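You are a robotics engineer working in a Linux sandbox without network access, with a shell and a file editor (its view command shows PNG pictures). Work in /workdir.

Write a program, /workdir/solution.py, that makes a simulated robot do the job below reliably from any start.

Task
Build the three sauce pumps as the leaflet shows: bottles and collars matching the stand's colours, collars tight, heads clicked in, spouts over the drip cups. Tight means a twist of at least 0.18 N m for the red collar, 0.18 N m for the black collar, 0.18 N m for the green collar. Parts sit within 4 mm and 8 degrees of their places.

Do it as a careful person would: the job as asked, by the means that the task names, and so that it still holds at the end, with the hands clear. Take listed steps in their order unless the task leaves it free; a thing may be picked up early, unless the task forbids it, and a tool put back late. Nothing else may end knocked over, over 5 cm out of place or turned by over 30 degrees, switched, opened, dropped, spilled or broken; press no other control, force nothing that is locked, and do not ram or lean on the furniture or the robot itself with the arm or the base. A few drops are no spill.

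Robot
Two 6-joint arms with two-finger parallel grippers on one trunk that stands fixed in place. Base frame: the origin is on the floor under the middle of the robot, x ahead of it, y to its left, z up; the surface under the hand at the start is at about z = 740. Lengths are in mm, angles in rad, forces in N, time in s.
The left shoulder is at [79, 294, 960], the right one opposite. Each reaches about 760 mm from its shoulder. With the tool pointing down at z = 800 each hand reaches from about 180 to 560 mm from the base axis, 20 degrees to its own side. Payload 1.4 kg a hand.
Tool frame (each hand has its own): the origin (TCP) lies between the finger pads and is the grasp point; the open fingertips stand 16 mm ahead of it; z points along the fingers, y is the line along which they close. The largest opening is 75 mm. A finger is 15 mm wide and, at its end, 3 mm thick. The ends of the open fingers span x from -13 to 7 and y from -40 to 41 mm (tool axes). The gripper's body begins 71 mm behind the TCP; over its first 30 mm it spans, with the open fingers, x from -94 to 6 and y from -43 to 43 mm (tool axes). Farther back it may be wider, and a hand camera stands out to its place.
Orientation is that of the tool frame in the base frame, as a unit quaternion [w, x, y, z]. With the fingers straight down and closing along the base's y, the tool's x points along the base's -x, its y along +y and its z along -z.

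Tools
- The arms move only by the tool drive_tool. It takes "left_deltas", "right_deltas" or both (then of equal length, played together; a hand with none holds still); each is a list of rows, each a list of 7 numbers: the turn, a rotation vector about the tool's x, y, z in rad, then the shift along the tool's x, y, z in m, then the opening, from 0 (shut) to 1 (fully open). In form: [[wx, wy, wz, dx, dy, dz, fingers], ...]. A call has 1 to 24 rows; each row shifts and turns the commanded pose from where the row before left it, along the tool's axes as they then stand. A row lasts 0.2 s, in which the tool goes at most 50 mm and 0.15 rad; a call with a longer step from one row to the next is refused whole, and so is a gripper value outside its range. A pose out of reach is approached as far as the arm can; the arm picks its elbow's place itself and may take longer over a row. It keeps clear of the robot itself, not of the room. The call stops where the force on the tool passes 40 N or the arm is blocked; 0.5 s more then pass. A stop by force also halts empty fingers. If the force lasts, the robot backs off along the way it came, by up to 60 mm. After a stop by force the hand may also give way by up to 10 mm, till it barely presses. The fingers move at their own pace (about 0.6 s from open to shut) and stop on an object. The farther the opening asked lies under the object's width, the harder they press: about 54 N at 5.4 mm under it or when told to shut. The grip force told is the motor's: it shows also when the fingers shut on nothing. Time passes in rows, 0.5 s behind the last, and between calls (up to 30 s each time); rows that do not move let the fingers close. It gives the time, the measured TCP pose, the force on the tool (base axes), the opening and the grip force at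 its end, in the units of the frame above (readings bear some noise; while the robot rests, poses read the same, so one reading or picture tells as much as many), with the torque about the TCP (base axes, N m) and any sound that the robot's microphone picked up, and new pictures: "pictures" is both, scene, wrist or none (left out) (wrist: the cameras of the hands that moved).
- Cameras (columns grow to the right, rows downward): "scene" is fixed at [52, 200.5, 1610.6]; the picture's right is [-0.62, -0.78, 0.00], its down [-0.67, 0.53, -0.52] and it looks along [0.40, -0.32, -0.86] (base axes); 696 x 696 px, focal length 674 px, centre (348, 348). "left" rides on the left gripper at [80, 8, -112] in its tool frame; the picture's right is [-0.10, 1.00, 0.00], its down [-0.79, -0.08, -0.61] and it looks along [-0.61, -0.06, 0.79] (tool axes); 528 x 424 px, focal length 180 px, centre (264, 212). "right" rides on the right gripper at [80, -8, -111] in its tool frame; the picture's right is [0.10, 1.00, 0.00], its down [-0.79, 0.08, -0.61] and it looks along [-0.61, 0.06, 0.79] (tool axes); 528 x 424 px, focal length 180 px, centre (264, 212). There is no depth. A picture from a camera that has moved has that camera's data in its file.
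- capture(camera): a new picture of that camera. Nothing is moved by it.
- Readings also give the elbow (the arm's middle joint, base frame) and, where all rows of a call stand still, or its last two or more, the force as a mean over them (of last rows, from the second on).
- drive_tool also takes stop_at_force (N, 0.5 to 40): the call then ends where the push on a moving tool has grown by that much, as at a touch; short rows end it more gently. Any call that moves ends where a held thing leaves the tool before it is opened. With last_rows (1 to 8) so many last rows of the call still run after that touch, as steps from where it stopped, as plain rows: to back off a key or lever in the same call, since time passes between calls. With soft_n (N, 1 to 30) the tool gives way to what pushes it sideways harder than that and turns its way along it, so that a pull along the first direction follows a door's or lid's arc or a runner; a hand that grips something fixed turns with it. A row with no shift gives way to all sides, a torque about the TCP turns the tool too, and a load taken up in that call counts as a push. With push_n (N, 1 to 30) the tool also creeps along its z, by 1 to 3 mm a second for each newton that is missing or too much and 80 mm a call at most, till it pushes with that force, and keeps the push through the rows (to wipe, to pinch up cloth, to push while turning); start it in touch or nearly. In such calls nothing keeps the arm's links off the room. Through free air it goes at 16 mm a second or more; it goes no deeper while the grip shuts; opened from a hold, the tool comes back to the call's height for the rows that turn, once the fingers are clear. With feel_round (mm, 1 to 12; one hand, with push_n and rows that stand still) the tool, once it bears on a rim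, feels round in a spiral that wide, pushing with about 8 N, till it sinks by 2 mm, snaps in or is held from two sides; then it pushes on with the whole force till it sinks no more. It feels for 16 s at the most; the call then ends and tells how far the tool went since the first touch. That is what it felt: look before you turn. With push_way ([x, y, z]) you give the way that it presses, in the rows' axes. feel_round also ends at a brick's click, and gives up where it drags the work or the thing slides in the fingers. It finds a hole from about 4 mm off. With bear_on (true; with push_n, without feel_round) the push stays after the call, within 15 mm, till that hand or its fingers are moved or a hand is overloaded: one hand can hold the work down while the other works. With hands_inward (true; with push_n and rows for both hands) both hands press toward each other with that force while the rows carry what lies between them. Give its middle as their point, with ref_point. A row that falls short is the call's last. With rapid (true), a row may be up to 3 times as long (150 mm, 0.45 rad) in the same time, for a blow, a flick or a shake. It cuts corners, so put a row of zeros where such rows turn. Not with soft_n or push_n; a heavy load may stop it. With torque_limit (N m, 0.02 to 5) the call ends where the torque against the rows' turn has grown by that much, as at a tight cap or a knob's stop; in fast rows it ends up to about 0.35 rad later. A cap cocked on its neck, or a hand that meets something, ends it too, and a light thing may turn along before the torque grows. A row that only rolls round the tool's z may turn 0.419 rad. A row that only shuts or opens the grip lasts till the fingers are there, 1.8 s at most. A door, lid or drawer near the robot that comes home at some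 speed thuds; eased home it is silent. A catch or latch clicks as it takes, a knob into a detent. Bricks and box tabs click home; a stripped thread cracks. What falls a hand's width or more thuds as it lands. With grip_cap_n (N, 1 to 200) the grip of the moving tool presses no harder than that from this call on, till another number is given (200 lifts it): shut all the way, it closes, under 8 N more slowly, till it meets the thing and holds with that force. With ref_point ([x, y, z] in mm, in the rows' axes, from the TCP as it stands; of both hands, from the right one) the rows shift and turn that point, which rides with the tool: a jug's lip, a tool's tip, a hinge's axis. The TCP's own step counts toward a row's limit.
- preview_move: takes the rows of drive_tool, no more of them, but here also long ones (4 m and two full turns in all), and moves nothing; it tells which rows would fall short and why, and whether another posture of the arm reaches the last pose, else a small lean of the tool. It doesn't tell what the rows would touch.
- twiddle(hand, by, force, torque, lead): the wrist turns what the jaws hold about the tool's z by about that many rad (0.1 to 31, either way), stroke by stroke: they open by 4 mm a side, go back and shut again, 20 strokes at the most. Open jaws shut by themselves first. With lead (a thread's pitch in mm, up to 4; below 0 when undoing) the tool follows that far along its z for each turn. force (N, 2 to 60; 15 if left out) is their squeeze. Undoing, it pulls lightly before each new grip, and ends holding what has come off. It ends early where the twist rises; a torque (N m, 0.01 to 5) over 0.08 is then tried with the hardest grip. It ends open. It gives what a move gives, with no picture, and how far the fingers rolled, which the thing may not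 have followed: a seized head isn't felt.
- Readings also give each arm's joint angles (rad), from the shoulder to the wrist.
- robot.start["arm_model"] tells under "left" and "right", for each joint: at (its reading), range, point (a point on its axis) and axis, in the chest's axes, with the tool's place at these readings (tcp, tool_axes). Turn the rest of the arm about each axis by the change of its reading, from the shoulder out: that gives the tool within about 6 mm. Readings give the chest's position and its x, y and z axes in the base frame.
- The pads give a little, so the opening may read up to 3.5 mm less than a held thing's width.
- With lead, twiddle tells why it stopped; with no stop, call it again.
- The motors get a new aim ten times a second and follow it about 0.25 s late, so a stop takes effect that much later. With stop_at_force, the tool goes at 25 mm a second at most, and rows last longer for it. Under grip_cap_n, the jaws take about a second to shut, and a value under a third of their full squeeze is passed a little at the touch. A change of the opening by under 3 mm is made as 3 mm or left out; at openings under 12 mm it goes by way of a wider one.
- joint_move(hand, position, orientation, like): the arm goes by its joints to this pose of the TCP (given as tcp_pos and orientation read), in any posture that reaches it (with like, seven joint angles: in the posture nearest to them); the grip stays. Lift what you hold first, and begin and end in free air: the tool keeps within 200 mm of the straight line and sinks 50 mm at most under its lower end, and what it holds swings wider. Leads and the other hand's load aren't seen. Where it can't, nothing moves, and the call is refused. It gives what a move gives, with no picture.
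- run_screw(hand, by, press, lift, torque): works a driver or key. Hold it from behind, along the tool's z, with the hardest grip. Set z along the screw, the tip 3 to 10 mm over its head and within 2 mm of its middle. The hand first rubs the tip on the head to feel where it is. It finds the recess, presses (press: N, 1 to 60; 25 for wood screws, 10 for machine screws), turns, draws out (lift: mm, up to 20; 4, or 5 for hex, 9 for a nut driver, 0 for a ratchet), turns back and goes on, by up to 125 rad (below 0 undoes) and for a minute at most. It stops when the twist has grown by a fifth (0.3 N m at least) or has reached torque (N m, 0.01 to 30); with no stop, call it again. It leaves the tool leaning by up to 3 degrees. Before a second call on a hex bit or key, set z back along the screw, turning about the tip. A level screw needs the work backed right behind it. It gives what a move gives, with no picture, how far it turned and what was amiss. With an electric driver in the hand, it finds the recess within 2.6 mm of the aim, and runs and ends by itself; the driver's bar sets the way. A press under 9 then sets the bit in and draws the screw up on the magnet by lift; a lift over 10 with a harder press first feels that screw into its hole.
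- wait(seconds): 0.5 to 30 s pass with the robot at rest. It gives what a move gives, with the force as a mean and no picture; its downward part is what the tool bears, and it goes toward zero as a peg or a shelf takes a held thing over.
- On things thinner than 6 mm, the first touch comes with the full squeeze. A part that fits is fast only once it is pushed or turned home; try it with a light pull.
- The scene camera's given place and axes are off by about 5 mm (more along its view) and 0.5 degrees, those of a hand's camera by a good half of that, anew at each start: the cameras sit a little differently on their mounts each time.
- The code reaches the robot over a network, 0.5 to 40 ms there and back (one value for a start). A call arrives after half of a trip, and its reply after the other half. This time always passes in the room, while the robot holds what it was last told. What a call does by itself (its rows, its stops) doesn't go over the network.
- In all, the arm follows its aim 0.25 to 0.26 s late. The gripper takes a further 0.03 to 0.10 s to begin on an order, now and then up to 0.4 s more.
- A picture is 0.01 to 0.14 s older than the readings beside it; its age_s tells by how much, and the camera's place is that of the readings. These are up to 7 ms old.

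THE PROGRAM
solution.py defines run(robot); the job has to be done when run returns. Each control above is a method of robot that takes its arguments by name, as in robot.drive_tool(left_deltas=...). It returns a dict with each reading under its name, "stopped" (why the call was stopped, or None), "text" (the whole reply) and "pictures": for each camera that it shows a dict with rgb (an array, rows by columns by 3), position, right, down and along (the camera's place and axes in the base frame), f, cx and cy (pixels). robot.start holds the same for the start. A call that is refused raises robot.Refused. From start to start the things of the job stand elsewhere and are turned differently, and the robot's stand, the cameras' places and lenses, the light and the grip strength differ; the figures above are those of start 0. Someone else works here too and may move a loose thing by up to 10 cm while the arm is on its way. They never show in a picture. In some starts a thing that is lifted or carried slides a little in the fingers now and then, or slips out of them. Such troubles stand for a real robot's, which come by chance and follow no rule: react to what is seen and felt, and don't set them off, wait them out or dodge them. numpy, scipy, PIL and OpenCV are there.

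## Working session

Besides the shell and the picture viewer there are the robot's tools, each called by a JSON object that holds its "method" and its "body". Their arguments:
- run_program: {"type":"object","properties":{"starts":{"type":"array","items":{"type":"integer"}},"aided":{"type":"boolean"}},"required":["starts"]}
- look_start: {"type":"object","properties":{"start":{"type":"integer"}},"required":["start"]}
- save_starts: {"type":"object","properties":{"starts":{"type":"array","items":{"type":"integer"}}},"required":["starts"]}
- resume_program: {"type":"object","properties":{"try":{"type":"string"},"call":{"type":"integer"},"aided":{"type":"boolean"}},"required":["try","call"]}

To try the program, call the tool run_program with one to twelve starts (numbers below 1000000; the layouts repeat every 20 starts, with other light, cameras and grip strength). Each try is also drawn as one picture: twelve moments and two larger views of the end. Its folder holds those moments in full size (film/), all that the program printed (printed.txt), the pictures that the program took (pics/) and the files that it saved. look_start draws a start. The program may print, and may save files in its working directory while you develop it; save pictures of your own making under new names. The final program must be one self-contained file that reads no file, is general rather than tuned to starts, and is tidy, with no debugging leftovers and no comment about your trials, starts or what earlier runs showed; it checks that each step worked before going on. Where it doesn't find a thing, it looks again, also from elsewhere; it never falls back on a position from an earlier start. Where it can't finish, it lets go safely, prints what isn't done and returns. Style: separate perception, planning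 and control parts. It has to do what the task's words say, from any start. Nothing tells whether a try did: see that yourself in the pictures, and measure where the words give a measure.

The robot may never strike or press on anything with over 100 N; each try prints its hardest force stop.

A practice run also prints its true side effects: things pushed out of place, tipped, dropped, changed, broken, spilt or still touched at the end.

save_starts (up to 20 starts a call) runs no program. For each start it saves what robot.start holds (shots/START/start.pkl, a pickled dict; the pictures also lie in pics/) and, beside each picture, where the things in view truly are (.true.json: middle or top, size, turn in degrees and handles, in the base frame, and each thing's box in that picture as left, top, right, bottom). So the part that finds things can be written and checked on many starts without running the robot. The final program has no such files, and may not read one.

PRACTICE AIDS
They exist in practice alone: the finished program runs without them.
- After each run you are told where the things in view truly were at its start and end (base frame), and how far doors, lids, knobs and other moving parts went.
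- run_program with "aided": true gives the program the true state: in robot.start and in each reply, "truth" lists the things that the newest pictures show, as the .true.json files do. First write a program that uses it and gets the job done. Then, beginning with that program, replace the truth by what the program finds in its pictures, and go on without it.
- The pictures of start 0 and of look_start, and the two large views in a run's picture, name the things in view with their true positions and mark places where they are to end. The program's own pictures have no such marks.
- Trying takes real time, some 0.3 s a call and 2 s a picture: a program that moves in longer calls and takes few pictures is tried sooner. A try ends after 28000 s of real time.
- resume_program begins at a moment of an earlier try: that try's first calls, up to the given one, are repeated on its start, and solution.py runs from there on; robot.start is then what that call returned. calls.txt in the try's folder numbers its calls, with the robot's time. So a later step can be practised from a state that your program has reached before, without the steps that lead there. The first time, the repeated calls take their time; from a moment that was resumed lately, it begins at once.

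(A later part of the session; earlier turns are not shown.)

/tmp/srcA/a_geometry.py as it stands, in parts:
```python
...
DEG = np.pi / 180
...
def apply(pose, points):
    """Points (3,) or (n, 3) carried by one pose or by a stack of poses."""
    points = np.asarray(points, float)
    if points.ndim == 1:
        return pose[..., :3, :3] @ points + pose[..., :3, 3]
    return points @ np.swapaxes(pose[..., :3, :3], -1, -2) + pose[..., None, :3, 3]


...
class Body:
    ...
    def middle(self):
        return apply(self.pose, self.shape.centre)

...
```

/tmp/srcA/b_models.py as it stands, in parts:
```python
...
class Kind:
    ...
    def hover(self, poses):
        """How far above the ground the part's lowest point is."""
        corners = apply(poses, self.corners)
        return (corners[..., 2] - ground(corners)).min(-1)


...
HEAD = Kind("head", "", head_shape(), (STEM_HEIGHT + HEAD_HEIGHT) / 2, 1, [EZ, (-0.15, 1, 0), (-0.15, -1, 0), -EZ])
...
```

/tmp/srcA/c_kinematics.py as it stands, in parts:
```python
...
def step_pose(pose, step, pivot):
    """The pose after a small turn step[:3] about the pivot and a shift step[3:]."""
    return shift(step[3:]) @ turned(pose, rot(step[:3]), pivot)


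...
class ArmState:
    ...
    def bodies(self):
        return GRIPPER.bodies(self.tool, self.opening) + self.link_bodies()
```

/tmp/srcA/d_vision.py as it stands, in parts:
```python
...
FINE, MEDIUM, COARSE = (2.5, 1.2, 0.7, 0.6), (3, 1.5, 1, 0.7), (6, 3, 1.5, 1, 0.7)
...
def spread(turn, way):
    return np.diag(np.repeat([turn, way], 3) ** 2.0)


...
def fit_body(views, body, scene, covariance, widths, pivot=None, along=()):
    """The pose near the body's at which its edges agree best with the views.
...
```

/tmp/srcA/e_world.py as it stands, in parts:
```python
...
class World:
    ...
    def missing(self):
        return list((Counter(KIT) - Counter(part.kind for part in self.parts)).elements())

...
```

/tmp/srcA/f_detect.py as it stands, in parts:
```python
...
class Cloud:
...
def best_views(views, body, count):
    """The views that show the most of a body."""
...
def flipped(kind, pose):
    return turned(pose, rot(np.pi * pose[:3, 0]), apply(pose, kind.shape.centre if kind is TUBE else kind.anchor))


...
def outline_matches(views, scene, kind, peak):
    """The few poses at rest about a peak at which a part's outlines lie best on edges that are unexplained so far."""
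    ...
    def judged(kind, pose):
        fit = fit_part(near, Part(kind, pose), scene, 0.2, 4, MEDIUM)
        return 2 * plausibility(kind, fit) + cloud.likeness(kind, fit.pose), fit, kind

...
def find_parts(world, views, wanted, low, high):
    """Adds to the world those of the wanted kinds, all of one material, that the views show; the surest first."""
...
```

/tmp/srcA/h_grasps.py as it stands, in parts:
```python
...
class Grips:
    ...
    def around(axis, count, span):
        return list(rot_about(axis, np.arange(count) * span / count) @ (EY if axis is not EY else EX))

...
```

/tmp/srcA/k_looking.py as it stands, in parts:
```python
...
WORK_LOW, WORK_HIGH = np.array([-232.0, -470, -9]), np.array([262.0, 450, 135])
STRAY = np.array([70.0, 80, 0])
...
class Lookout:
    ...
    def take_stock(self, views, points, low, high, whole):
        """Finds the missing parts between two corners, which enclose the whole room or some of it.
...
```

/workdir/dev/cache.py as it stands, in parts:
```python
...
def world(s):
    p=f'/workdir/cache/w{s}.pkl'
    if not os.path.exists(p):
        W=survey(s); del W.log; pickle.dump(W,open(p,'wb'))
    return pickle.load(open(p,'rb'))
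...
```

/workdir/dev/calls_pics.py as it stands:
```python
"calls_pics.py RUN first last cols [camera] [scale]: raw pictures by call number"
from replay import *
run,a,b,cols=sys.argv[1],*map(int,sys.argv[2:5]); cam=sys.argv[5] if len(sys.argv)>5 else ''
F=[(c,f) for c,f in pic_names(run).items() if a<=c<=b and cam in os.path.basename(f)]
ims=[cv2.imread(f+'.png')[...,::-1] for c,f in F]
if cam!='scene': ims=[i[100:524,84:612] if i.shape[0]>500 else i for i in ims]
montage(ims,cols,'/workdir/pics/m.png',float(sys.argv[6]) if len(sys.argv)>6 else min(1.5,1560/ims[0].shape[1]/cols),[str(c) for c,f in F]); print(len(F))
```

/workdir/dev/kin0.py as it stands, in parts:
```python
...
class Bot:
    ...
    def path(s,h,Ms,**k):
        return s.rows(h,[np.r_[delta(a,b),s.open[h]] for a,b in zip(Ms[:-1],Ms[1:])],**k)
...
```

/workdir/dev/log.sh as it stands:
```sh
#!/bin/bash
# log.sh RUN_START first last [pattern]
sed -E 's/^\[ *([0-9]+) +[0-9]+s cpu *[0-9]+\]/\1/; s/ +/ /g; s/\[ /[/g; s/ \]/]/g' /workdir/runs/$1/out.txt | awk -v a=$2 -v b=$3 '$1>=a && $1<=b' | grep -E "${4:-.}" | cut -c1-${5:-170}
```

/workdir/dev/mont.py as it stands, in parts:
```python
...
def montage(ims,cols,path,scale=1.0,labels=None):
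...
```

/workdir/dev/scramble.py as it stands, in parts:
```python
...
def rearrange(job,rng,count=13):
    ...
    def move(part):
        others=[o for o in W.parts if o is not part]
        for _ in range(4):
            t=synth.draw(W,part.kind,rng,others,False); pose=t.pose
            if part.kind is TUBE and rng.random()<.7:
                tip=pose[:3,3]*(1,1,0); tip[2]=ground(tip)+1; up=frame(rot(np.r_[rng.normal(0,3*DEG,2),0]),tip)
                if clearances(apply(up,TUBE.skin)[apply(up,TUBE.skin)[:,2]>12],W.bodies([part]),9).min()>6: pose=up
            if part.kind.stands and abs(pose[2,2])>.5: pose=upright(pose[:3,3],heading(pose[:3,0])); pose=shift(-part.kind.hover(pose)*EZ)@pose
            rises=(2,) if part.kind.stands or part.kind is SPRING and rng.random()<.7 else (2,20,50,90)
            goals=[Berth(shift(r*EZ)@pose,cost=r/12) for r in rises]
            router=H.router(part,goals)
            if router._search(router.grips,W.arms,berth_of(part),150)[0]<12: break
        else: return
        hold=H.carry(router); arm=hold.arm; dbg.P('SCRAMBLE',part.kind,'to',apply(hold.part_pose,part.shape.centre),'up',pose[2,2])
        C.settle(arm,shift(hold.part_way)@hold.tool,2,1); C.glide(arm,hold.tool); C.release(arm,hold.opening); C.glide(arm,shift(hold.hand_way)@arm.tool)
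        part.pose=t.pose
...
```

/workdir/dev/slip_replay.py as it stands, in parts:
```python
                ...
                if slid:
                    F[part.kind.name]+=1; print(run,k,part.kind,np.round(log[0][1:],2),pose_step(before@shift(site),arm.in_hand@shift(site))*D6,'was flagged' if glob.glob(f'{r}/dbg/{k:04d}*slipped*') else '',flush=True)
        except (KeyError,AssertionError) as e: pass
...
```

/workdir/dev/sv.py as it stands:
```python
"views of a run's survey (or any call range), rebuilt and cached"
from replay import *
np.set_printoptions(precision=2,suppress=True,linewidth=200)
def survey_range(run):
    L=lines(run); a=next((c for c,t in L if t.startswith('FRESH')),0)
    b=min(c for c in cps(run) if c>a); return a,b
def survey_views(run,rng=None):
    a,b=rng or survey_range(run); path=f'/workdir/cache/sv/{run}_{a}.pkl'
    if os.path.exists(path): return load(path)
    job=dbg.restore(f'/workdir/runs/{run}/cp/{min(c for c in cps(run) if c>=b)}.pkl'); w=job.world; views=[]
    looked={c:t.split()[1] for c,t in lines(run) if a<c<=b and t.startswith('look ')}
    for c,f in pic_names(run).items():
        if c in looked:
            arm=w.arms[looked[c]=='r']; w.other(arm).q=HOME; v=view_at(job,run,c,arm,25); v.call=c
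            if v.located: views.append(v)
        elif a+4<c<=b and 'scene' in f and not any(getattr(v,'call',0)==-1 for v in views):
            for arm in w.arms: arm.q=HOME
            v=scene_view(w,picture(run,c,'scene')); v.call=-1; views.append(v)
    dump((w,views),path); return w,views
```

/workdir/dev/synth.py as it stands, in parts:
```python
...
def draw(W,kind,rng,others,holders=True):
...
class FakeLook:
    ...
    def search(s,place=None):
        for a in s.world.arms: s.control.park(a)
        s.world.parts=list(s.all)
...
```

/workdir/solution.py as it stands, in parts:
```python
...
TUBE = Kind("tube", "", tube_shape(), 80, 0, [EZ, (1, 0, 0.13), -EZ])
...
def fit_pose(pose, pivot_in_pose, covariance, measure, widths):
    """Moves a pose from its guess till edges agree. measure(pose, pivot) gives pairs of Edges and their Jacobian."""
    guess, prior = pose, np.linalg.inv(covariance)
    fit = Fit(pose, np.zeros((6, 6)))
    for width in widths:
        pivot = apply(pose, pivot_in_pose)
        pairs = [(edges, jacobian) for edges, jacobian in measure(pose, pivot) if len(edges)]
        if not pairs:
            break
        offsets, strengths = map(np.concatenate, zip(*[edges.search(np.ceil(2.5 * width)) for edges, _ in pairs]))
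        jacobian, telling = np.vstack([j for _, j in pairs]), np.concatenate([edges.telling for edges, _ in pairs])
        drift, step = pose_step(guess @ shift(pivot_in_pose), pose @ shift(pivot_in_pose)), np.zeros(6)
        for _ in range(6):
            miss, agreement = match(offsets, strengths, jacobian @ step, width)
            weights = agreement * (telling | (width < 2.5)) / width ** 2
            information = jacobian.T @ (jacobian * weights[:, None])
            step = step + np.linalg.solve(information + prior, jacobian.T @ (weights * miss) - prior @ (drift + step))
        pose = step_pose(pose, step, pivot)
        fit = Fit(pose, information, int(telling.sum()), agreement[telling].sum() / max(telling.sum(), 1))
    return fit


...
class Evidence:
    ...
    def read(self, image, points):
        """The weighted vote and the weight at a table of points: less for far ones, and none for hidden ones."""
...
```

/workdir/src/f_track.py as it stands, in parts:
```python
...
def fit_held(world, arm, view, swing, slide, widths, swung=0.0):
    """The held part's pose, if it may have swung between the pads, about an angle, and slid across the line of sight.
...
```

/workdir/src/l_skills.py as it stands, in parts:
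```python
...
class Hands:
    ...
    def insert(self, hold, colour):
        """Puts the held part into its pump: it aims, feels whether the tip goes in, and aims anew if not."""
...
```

```bash
cd /workdir && dev/e <<'E'
sub('f_track','fit_held(world, arm, view, 8 * DEG, 3, COARSE, angle * DEG) for angle','fit_held(world, arm, view, *doubts[-1], angle * DEG) for angle')
E
sed -i 's/print(run,k,part.kind,np.round(log\[0\]\[1:\],2)/print(run,k,part.kind,np.round(log[0][1:],2)/' dev/slip_replay.py
time python dev/slip_replay.py tube,head,spring,collar,cup,bottle 053_start24[4-9] 053_start25 051_ 049_ 2>&1 | cut -c1-200
```

```text
049_start180 211 black bottle [45.    0.46 47.    0.78  4.12] [-0.41 -1.45  0.56  2.05  0.16  1.73] was flagged
049_start185 896 head [50.    0.36 50.    0.65  7.05] [ 0.78  9.22 -0.71 -0.14 -0.41 -0.07] was flagged
049_start189 1020 head [49.    0.13 45.    0.36  8.05] [-0.89 -6.77  1.52 -2.88  1.59 -2.07] was flagged
049_start197 132 drip cup [21.    0.38 33.    0.73  2.45] [-0.07  4.56 -0.02 -0.84 -0.17 -0.56] was flagged
049_start197 164 drip cup [31.    0.37 34.    0.6   4.14] [ 0.16 -6.98  0.03 -1.19 -0.05 -0.83] 
049_start197 186 green bottle [43.    0.25 51.    0.41  9.77] [ 0.49 -4.22 -0.66  4.93  0.01  4.2 ] 
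051_start206 178 drip cup [18.    0.42 19.    0.71  2.47] [ 0.09 -1.22 -0.08 -1.68 -0.19 -1.09] was flagged
051_start206 1158 head [34.    0.26 31.    0.55  4.3 ] [-1.58  2.27  1.48  0.51 -0.01  1.03] was flagged
051_start218 847 spring [14.    0.44 16.    0.8   1.34] [-0.12  2.89 -0.09 -2.18  0.18  1.  ] 
053_start244 536 drip cup [23.    0.46 33.    0.78  6.67] [ 0.13 14.07  0.05 -0.01 -0.08  0.56] 
053_start247 734 tube [29.    0.34 56.    0.58 97.4 ] [-2.82 48.43 -1.46  6.86 -0.17  4.61] 
053_start249 770 green collar [18.    0.34 18.    0.68  1.  ] [ 0.12 -2.29 -0.14 -0.02 -0.2  -0.04] 
drip cup 101 flagged 4 firm [0.44 0.67 0.75 0.82]
bottle 87 flagged 2 firm [0.39 0.48 0.58 0.75]
tube 91 flagged 1 firm [0.4  0.55 0.67 0.77]
collar 94 flagged 1 firm [0.46 0.72 0.81 0.86]
spring 86 flagged 1 firm [0.   0.45 0.69 0.79]
head 108 flagged 3 firm [0.41 0.55 0.66 0.77]
real	6m46.022s
user	6m2.716s
sys	0m9.272s
```

```bash
cd /workdir && cat > /tmp/t.py <<'E'
import sys; sys.path.insert(0,'/workdir/dev')
from sv import *
import f_detect
w,views=survey_views('053_start243')
f_detect.P=lambda *a:print(*a); f_detect.tell_truth=lambda p:''
w.rejected=[]; find_parts(w,views,[HEAD],WORK_LOW-STRAY,WORK_HIGH+STRAY)
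for p in w.rejected: print(p.kind,p.middle,p.debug)
p=[p for p in w.parts+w.rejected if p.kind is HEAD and p.middle[0]<-170][0]
montage([draw(v,[p],w.bodies()+[p],3,around(v,p.middle,60)) for v in best_views(views,p,8)],4,'/workdir/pics/m.png')
E
python /tmp/t.py; grep -v " ok " cache/synth_A.txt; wc -l cache/synth_A.txt
```

```text
head [-37.14 -19.07  17.49] (np.float64(0.828186942104083), np.float64(0.3056417373685143), 392, [])
head [266.97 216.99  -0.11] (np.float64(0.7601798198759344), np.float64(0.2454674243375979), 191, [])
head [ 183.41 -295.7    12.21] (np.float64(0.5946358654609756), np.float64(0.45927521531955906), 220, [])
head [289.78 214.2    7.72] (np.float64(0.6750843975665215), np.float64(0.24960829686937344), 173, [])
head [ 318.38 -167.78   12.19] (np.float64(0.6142003342154876), np.float64(0.21321011427284117), 55, [])
head [299.66 198.1    0.06] (np.float64(0.5601504589372516), np.float64(0.19126574585614), 105, [])
head [-199.98  -94.44    0.72] (np.float64(0.5679234390782711), np.float64(0.26257417955122675), 422, [])
head [-224.46  -84.52   -0.05] (np.float64(0.41457422071724004), np.float64(0.1742288214724637), 448, [])
head [-265.16  237.24   66.76] (np.float64(0.23599744424560937), np.float64(0.16577205700703124), 128, [])
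/tmp/srcA/l_skills.py:226: RuntimeWarning: invalid value encountered in arccos
  P('STROKE', arm.name, np.degrees([angle, stroke.angle, np.arccos(-stroke.grip[2, 2])]))  #dbg
19 cache/synth_A.txt
```

View /workdir/pics/m.png

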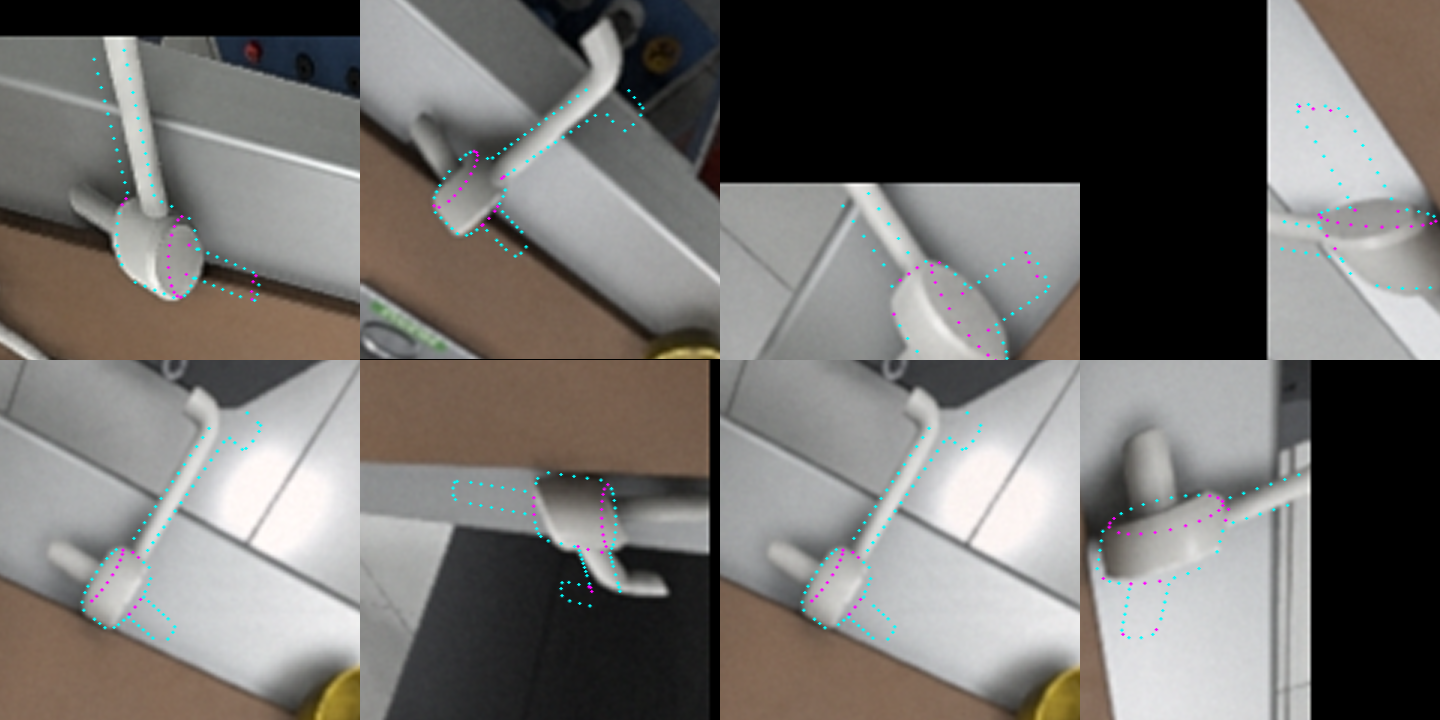

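```bash
cd /workdir && dev/e <<'E'
sub('f_detect','''        results += [judged(*rival) for kind in kinds for rival in outline_matches(near, scene, kind, peak)]
''','''        results += [judged(*rival) for kind in kinds for rival in outline_matches(near, scene, kind, peak)]
        for _, fit, kind in sorted(results, key=lambda result: -result[0])[:2]:
            results += [judged(kind, pose) for pose in (fit.pose, flipped(kind, fit.pose))]
''')
E
python /tmp/t.py; sed -i 's/WORK_LOW-STRAY,WORK_HIGH+STRAY/WORK_LOW,WORK_HIGH/' /tmp/t.py; python /tmp/t.py
```

```text
head [-37.48 -20.65  16.84] (np.float64(0.8649384830240356), np.float64(0.3179056439840897), 388, [])
head [269.5  215.43  -0.01] (np.float64(0.7815652683840983), np.float64(0.2583284135584183), 163, [])
head [ 183.41 -295.7    12.21] (np.float64(0.5946358654609756), np.float64(0.45927521531955906), 220, [])
head [284.61 213.13   0.01] (np.float64(0.7298966824269009), np.float64(0.19490355859253877), 160, [])
head [ 297.92 -171.74   35.27] (np.float64(0.6580435178108588), np.float64(0.27557609914037917), 37, [])
head [-199.98  -94.44    0.72] (np.float64(0.5679234390782711), np.float64(0.26257417955122675), 422, [])
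head [334.74 240.51  12.24] (np.float64(0.5687502575880694), np.float64(0.1954459058856161), 169, [])
head [-226.08  -84.09   -0.31] (np.float64(0.42746901392582887), np.float64(0.17627924285532245), 459, [])
head [-264.54  237.64   66.29] (np.float64(0.24107760892685198), np.float64(0.16523502926609382), 119, [])
head [-204.27 -122.59   -0.44] (np.float64(0.8087113189319195), np.float64(0.37570834077132886), 434, [])
head [-50.45 -29.12  29.72] (np.float64(0.8182222982534366), np.float64(0.24840125550066583), 372, [])
head [ 182.45 -272.61    9.66] (np.float64(0.529271852904589), np.float64(0.25450131461172665), 201, [])
head [-199.75  -94.12    0.93] (np.float64(0.5482667488274506), np.float64(0.26407564911960935), 421, [])
head [ 63.72 -56.31  29.55] (np.float64(0.5005559658061702), np.float64(0.21861684185431118), 206, [])
head [21.24 89.69 16.29] (np.float64(0.4954367805445867), np.float64(0.20994868379698076), 404, [])
head [ 134.93 -176.79   39.76] (np.float64(0.21322024656589322), np.float64(0.27366959809751135), 197, [])
head [-206.46  -91.36   -0.04] (np.float64(0.2894491310439755), np.float64(0.16216462664854853), 438, [])
head [  51.64 -353.01    9.71] (np.float64(-0.07681278209603498), np.float64(0.08053765290082143), 391, [])
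```

View /workdir/pics/m.png

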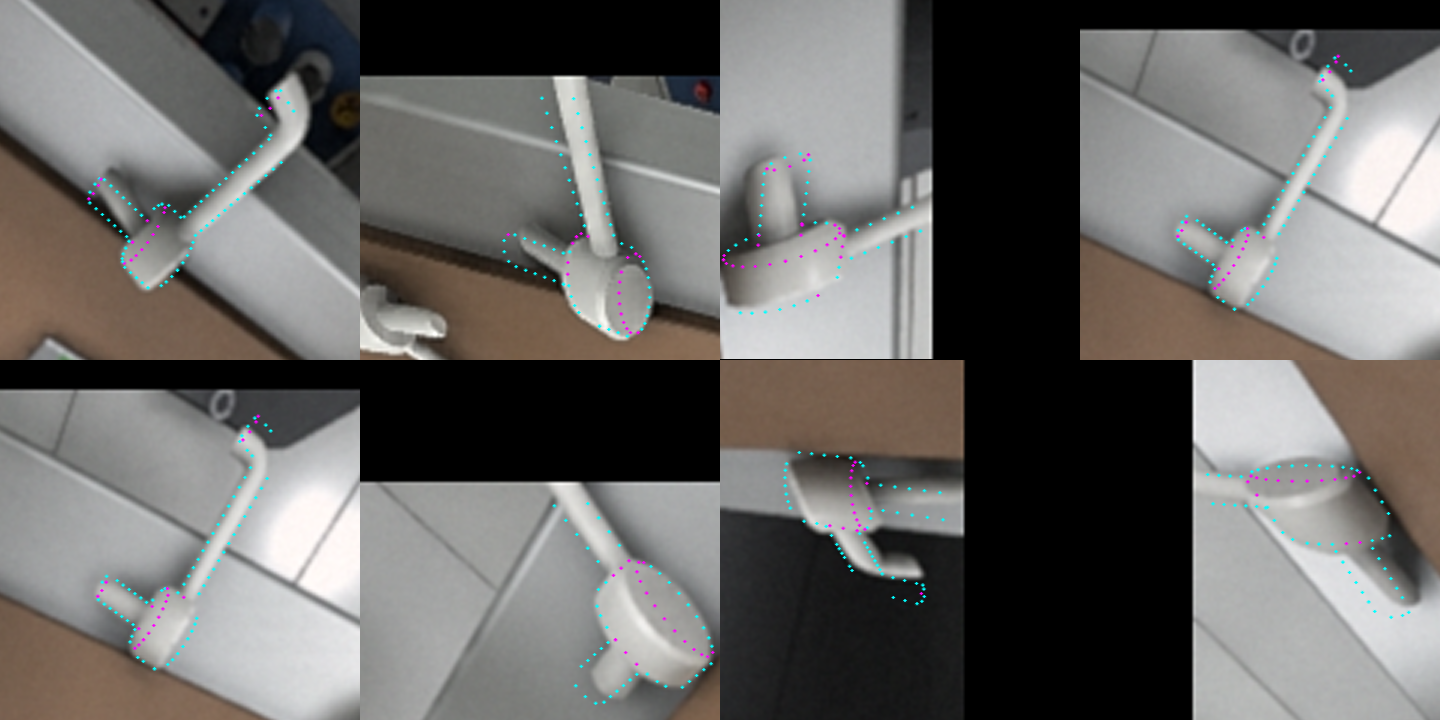

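```bash
cd /workdir && cat > /tmp/t2.py <<'E'
import sys; sys.path.insert(0,'/workdir/dev')
from sv import *
import f_detect
w,views=survey_views('053_start243')
f_detect.P=lambda *a:None; f_detect.tell_truth=lambda p:''
w.rejected=[]; find_parts(w,views,[HEAD],WORK_LOW,WORK_HIGH)
rng=np.random.default_rng(0)
for p in w.rejected[:4]:
    near=best_views(views,p,7); t=time.time(); out=[]
    for k in range(12):
        pose=p.pose if k%2==0 else flipped(HEAD,p.pose)
        pose=step_pose(pose,rng.normal(size=6)*np.repeat([0.2,2],3),apply(pose,HEAD.anchor))
        f=fit_body(near,Body(HEAD.shape,pose),w.bodies(),spread(0.3,5),COARSE); out.append(round(float(f.support),2))
        if f.support>0.5: print('   ',f.count,np.round(apply(f.pose,HEAD.shape.centre)),f.pose[2,:3],HEAD.hover(f.pose))
    print(p.middle,out,time.time()-t)
E
python /tmp/t2.py
```

```text
    477 [-203. -121.   -7.] [-0.29  0.91  0.3 ] -11.790145814050486
    472 [-203. -121.   -7.] [-0.29  0.91  0.3 ] -11.824342126598939
    478 [-203. -121.   -7.] [-0.29  0.91  0.3 ] -11.84064362928827
    476 [-203. -121.   -7.] [-0.29  0.91  0.3 ] -11.813658439806172
    480 [-203. -121.   -7.] [-0.29  0.91  0.3 ] -11.930056741960975
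    477 [-203. -121.   -7.] [-0.29  0.91  0.3 ] -11.829695702388747
[-204.27 -122.59   -0.44] [0.51, 0.3, 0.5, 0.3, 0.51, 0.27, 0.51, 0.3, 0.51, 0.33, 0.51, 0.27] 0.8544301986694336
[-50.45 -29.12  29.72] [0.24, 0.47, 0.18, 0.29, 0.28, 0.44, 0.21, 0.34, 0.28, 0.28, 0.26, 0.22] 0.9294769763946533
    239 [ 171. -281.    4.] [ 0.35 -0.7  -0.63] -21.04510908480838
    240 [ 168. -287.    7.] [ 0.09 -0.73 -0.68] -11.37246386621577
    252 [ 168. -286.    6.] [ 0.16 -0.73 -0.67] -13.614873022653814
[ 182.45 -272.61    9.66] [0.38, 0.33, 0.41, 0.43, 0.25, 0.52, 0.4, 0.54, 0.38, 0.55, 0.37, 0.5] 1.0015950202941895
    448 [-203. -121.   -7.] [-0.29  0.91  0.3 ] -11.437310295565638
    444 [-203. -121.   -7.] [-0.29  0.91  0.3 ] -11.420903170470012
    448 [-203. -121.   -7.] [-0.29  0.91  0.3 ] -11.435002388637265
[-199.75  -94.12    0.93] [0.27, 0.53, 0.28, 0.52, 0.3, 0.43, 0.3, 0.43, 0.29, 0.52, 0.28, 0.2] 1.0418267250061035
```

```bash
cd /workdir && cp /tmp/srcA/f_detect.py src/f_detect.py && dev/e <<'E'
sub('k_looking','''        self.take_stock(views, points, WORK_LOW, WORK_HIGH, True)
''','''        self.take_stock(views, points, WORK_LOW, WORK_HIGH, True)
        if world.missing():
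            self.search()
''')
E
dev/log.sh 053_start243 792 865 . 170 | grep -v -E "upright|standing|pump " | head -60; python dev/calls_pics.py 053_start243 793 812 4 right
```

```text
792 look r 300 0.68 [-0.05 -0.05 0.2 -0.64 0.79 0.91]
792 track tube [-1.14 -0.23 0.27] 81 0.69
792 seated tube [0.05 0.04 0.28] 62 0.73
792 sits? tube [0.05 0.04 0.] 143.05 62 0.73 free 0.84 [-1.32 -0.19 -0. -0.12 -2.18 1.51] | true-est [-44.21 -11.25 -0.22] tilt 0 (est 0) yaw 76.0 age 0
792 TASK tube green place
792 PLAN take tube [267.75 -295.17 1.98] 16.01 r(266,-312,14 w21 tilt50)
797 NOT LOCATED r 66 0.27 [0. 0. 0. 0. 0. 0.]
800 NOT LOCATED r 65 0.3 [0. 0. 0. 0. 0. 0.]
800 refit tube [-0.01 0.28 1.91 0.12 -1.87 -0.24] 112 0.71
800 truth | true-est [-78.87 -30.96 0.25] tilt 82 (est 83) yaw 17.0 age 0
800 room 0.44 0.23
803 NOT LOCATED r 75 0.23 [0. 0. 0. 0. 0. 0.]
806 NOT LOCATED r 78 0.21 [0. 0. 0. 0. 0. 0.]
806 refit tube [-0.1 -0.05 0.11 -0.06 0.21 -0.06] 59 0.05
806 at grip [0.2 0.46 -0.2 -1.8 0.56 -0.44] [-4.99 0.9 1.48]
809 shut 0.0 20.8 7.0
809 SETBACK the fingers have missed the tube [266.56 -312.98 12.19]
816 look r 297 0.58 [0.16 -0.06 -0.16 0.92 -1.61 -0.2]
819 look r 119 0.47 [0.13 -0. 0.16 0.38 0.26 0.52]
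821 look r 190 0.65 [-0.04 0.43 0.07 0.91 0.21 0.23]
823 look r 257 0.63 [0.14 -0.08 0.09 0.41 0.93 -0.28]
825 look r 221 0.56 [0.02 0.19 0.05 0.22 -0.64 0.55]
827 refit spring [0.05 0.03 0.01 -0.17 0.03 0.02] 148 0.49
827 refit spring [-0.08 -0.08 0. 0.33 -0.12 -0.14] 163 0.5
827 found tube [318.57 -239.47 2.01] up 0.13 [17.01 6.09] 406 | true-est [-72.57 -38.53 -0.01] tilt 82 (est 83) yaw 64.0 age 0
827 FAINT missing head
827 SEARCHED [266.56 -312.98 12.19] missing head
827 TASK tube green place
830 look r 316 0.59 [-0.04 0.13 -0.09 -1.14 0.76 -0.04]
832 look r 252 0.57 [0.02 -0.13 0.12 0.55 0.52 0.6]
835 shut 18.6 18.4 42.8
835 tow [-83.15 -8.43 0.] [-4.32 1.52 2.03]
837 tow [-83.15 -8.43 0.] [8.4 0.9 0.]
839 tow [-83.15 -8.43 0.] [14.2 0.6 -1.7]
841 BOARD MOVED [0. 0. -1.19 -7.78 -2.66 -0.] 0.2 0.65
841 tow [-69.92 -8.11 0.] [10.2 2.1 -3.1]
843 BOARD MOVED [0. 0. -1.38 -9.01 -3.06 -0.] 0.18 0.66
843 tow [-54.65 -7.39 0.] [9.7 -0.9 -5.]
845 BOARD MOVED [0. 0. -1.05 -6.79 -1.93 -0.] 0.23 0.66
845 tow [-43.08 -7.01 0.] [14.1 0.4 -4.2]
847 BOARD MOVED [0. 0. -1.31 -8.18 -2.76 -0.] 0.21 0.66
847 tow [-28.97 -5.88 0.] [9.5 2.2 -5.5]
849 BOARD MOVED [0. 0. -1.25 -7.63 -3.21 -0.] 0.22 0.65
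849 tow [-15.71 -3.93 0.] [9.5 3.2 -6.9]
851 BOARD MOVED [0. 0. -0.98 -5.83 -2.83 -0.] 0.27 0.66
851 tow [-5.47 -1.92 0.] [9.9 4.7 -7.1]
853 BOARD MOVED [0. 0. -0.39 -2.14 -1.18 -0.] 0.51 0.69
853 tow [-1.6 -1.02 0.] [8.9 4.3 -7.4]
855 tow [-1.6 -1.02 0.] [10. 5.1 -10.2]
857 BOARD MOVED [0. 0. -0.49 -3.03 -1.52 -0.] 0.41 0.66
857 tow [3.6 0.19 0.] [8.6 4.7 -9.1]
858 eased [0.57 3.11 -4.83]
863 look r 338 0.55 [0.1 -0.01 -0.16 0.67 0.77 0.5]
863 towed [-0. -0. 14.19 90.16 40.11 0.]
863 PLAN take tube [397.66 -169.45 2.01] 1000.0
863 SETBACK no way for the tube None
863 TASK tube green place
863 SETBACK no tube can be taken [397.66 -169.45 2.01]
4
```

View /workdir/pics/m.png

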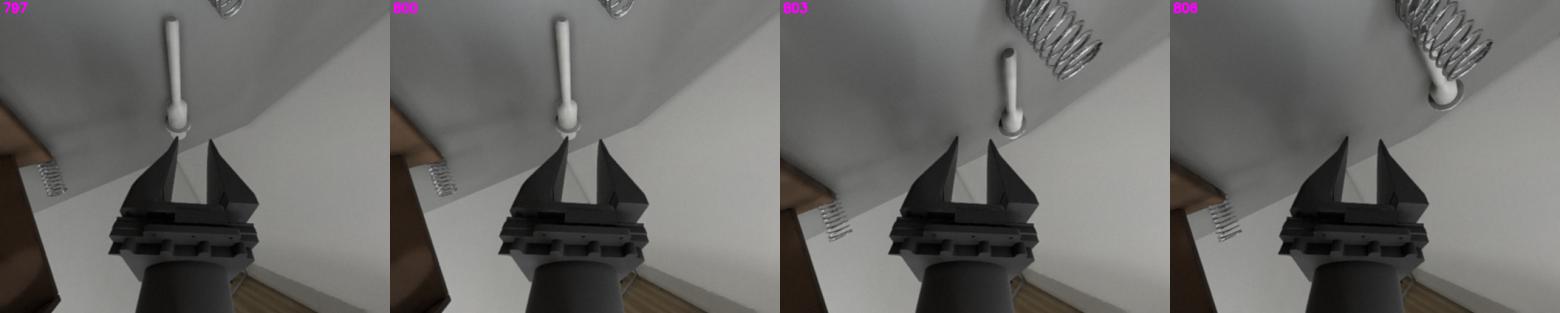

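```bash
cd /workdir
sleep 420; grep -v " ok " cache/synth_A.txt; wc -l cache/synth_A.txt
```

```text
/tmp/srcA/l_skills.py:226: RuntimeWarning: invalid value encountered in arccos
  P('STROKE', arm.name, np.degrees([angle, stroke.angle, np.arccos(-stroke.grip[2, 2])]))  #dbg
34 cache/synth_A.txt
```

```bash
cd /workdir && cat src/j_control.py
```

```text
from i_plans import *

# ======================================================================================================================
# Control
# ======================================================================================================================

LIGHT_PUSH, SINK_PER_ROW = 3.0, 1.9


class Setback(Exception):
    """A step did not come off; the job looks again, about the place if one is given, and tries anew."""

    def __init__(self, reason, place=None):
        super().__init__(reason)
        self.place = place


def reading_pose(reply, name):
    w, x, y, z = reply[f"{name}_orientation"]
    return frame(Rotation.from_quat([x, y, z, w]).as_matrix(), reply[f"{name}_tcp_pos"])


class Controller:
    """Drives the arms to poses on the board and keeps the world's record of them up to date."""

    def __init__(self, robot, world):
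        self.robot, self.world = robot, world
        self.fingers = {arm: min(1.0, robot.start[f"{arm.name}_opening"] / MAX_OPENING) for arm in world.arms}
        self.reply = self._note(robot.start)
        for arm in world.arms:
            arm.mount = inverse(reading_pose(robot.start, arm.name)) @ picture_pose(robot.start["pictures"][arm.name])

    def _note(self, reply):
        for arm in self.world.arms:
            arm.q = arm.chain.sharpen(np.delete(reply[f"{arm.name}_joint angles"], 2), reply[f"{arm.name}_tcp_pos"])
            arm.opening = reply[f"{arm.name}_opening"]
            if arm.held:
                arm.held.pose = arm.tool @ arm.in_hand
        return reply

    def picture(self, camera):
        return self.robot.capture(camera=camera)["pictures"][camera]

    def force(self, arm):
        return np.array(self.reply.get(f"{arm.name}_mean force") or self.reply[f"{arm.name}_wrist_force"])

    def twist(self, arm):
        return self.reply[f"{arm.name}_wrist_torque"][2]

    def _listen(self, arm):
        """A head that the hand works on snaps as it goes home, and pops as it comes out again."""
        sounds = re.findall(r"snap|click|pop", self.reply["text"].partition("heard")[2])
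        heads = [part for part in self.world.parts if part.kind is HEAD and part.station]
        if sounds and heads:
            min(heads, key=lambda head: norm(head.pose[:3, 3] - arm.tool[:3, 3])).fast = sounds[-1] != "pop"

    @staticmethod
    def check_reach(arm, steps):
        """Refuses rows that would stretch the arm out, since it cannot be steered there."""
        motions = frame(rot(steps[:, :3]), steps[:, 3:])
        poses = itertools.accumulate(motions, np.matmul, initial=arm.chain.forward(arm.q))
        bend = arm.chain.inverse(np.array(list(poses)))[0][:, 2] - ELBOW_SET
        if bend.min() < min(bend[0] - 0.02, LEAST_BEND - 0.06):
            raise Setback("out of reach")

    def drive(self, arm, steps, **options):
        """Plays rows of turn and shift, in rad and mm."""
        self.check_reach(arm, np.asarray(steps))
        rows = [[*map(float, step[:3]), *map(float, step[3:] / 1000), self.fingers[arm]] for step in np.asarray(steps)]
        for first in range(0, len(rows), 24):
            try:
                reply = self.robot.drive_tool(**{f"{arm.name}_deltas": rows[first:first + 24]}, **options)
            except self.robot.Refused as refusal:
                raise Setback(str(refusal)) from refusal
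            self.reply = self._note(reply)
            self._listen(arm)
            self._check_hold(arm)
            if reply["stopped"]:
                raise Setback(reply["stopped"], arm.tool[:3, 3])
            if "would meet" in reply["text"]:
                raise Setback("the robot is in its own way")

    def _check_hold(self, arm):
        part = arm.held
        if part and arm.opening < 2.5:
            self.world.parts.remove(part)
            arm.held = None
            raise Setback(f"the {part.kind} has left the hand", part.middle)
        if part and arm.opening < arm.held_width - 4:
            arm.held_width = arm.opening
            raise Setback(f"the {part.kind} has shifted in the hand")

    def rest(self, arm, rows=2, **options):
        self.drive(arm, np.zeros((rows, 6)), **options)

    def set_fingers(self, arm, width, **options):
        self.fingers[arm] = float(np.clip(width / MAX_OPENING, 0, 1))
        self.rest(arm, 1, **options)

    def shut(self, arm, force):
        self.set_fingers(arm, 0, grip_cap_n=force)
        self.rest(arm)

    def release(self, arm, width):
        arm.held = None
        self.set_fingers(arm, width)
        self.rest(arm)

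    @staticmethod
    def steps_along(arm, postures, pace, gentle=True):
        """Rows that lead through closely spaced postures at a pace in mm a row, starting and ending gently."""
        poses = arm.chain.forward(postures)
        small = pose_step(poses[:-1], poses[1:])
        length = np.r_[0, np.cumsum(np.maximum(norm(small[:, 3:]), min(pace, 40) / 0.12 * norm(small[:, :3])))] + 1e-9
        marks = [0.0]
        while marks[-1] < length[-1]:
            room = min(marks[-1], length[-1] - marks[-1])
            marks.append(marks[-1] + (min(pace, 8 + 0.7 * room) if gentle else pace))
        marks = np.array(marks) * length[-1] / marks[-1]
        poses = arm.chain.forward(np.stack([np.interp(marks, length, column) for column in postures.T], -1))
        local = inverse(poses[:-1]) @ poses[1:]
        return np.c_[rotvec(local[:, :3, :3]), local[:, :3, 3]]

    def follow(self, arm, path, pace):
        """Goes through free air along straight ways between postures."""
        fine = np.vstack([np.linspace(a, b, 40) for a, b in zip([arm.q, *path[1:]], path[1:])])
        self.drive(arm, self.steps_along(arm, fine, pace))
        if joint_way(arm.q, path[-1]) > 14:
            self.drive(arm, self.steps_along(arm, np.linspace(arm.q, path[-1], 10), pace))

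    def go(self, arm, posture):
        """Takes the arm to a posture by a free way, with the other arm out of it."""
        if posture is not HOME:
            self.park(self.world.other(arm))
        legs = plan_path(Space.of(self.world, arm), posture)
        if not legs:
            raise Setback("no free way")
        for path, pace in legs:
            self.follow(arm, path, pace)

    def park(self, arm):
        if not is_parked(arm):
            self.go(arm, HOME)

    def glide(self, arm, goal, pace=15.0, **options):
        """Moves the tool straight to a pose."""
        if arm.model.solve(goal)[1] < -0.03:
            raise Setback("out of reach")
        start, end = arm.chain.forward(np.array([arm.q, arm.readings_for(goal)]))
        postures = arm.chain.inverse(blend(start, end, np.linspace(0, 1, 12)))[0]
        self.drive(arm, self.steps_along(arm, postures, pace, pace > 8), **options)

    def settle(self, arm, goal, tolerance=1.0, tries=3):
        """Glides to a pose in free air, and on till the readings agree with it."""
        for _ in range(tries):
            way, turn = gap_between(arm.tool, goal)
            if way < tolerance and turn < tolerance * 0.6 * DEG:
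                return
            self.glide(arm, goal)

    @staticmethod
    def downward(arm, force):
        """The options of a call that pushes straight down."""
        return {"push_n": force, "push_way": [float(v) for v in -arm.tool[2, :3]]}

    def press(self, arm, force, rows):
        self.rest(arm, rows, **self.downward(arm, force))

    def sink(self, arm, distance):
        """Lowers the tool with a light push till it has gone that far or is held up; gives how far it went."""
        start, gone = arm.tool[2, 3], 0.0
        while gone < distance - 1.5:
            rows = int(np.clip((distance - gone) / SINK_PER_ROW + 0.5, 2, 12))
            self.press(arm, LIGHT_PUSH, rows)
            before, gone = gone, start - arm.tool[2, 3]
            P('  sink', rows, gone - before, self.force(arm))  #dbg
            if gone - before < 0.4 * SINK_PER_ROW * rows:
                break
        return gone

    def swing(self, arm, centre, angle, rise=0.0):
        """Turns the tool about the vertical through a point, and lets it rise or sink meanwhile."""
        shares = np.linspace(0, 1, int(abs(angle) / 0.1) + 3)[1:]
        poses = [shift(t * rise * EZ) @ turned(arm.tool, rot(t * angle * EZ), centre) for t in shares]
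        self.drive(arm, self.steps_along(arm, np.array([arm.q, *map(arm.readings_for, poses)]), 40, False))
```

```bash
cd /workdir && python - <<'E'
p='dev/scramble.py'; s=open(p).read()
s=s.replace("""            if part.kind is TUBE and rng.random()<.7:""","""            if apply(pose,part.kind.corners)[:,0].min()<-(200 if part.kind.stands else 180): continue
            if part.kind is TUBE and rng.random()<.6 and pose[0,3]>-70:""").replace("for _ in range(4):\n            t=synth","for _ in range(6):\n            t=synth")
open(p,'w').write(s)
E
python dev/mk.py scramble && cat solution.py
```

```text
import sys,os; os.environ['OMP_NUM_THREADS']='1'; sys.path[:0]=['/workdir/snap/28090318','/workdir/dev']
import m_job,dbg,traceback,cv2
cv2.setNumThreads(1)
def run(robot):
    R=dbg.Counting(robot)
    try: import scramble; scramble.run(R)
    except Exception: dbg.P(traceback.format_exc()); raise
    dbg.P('END')
```

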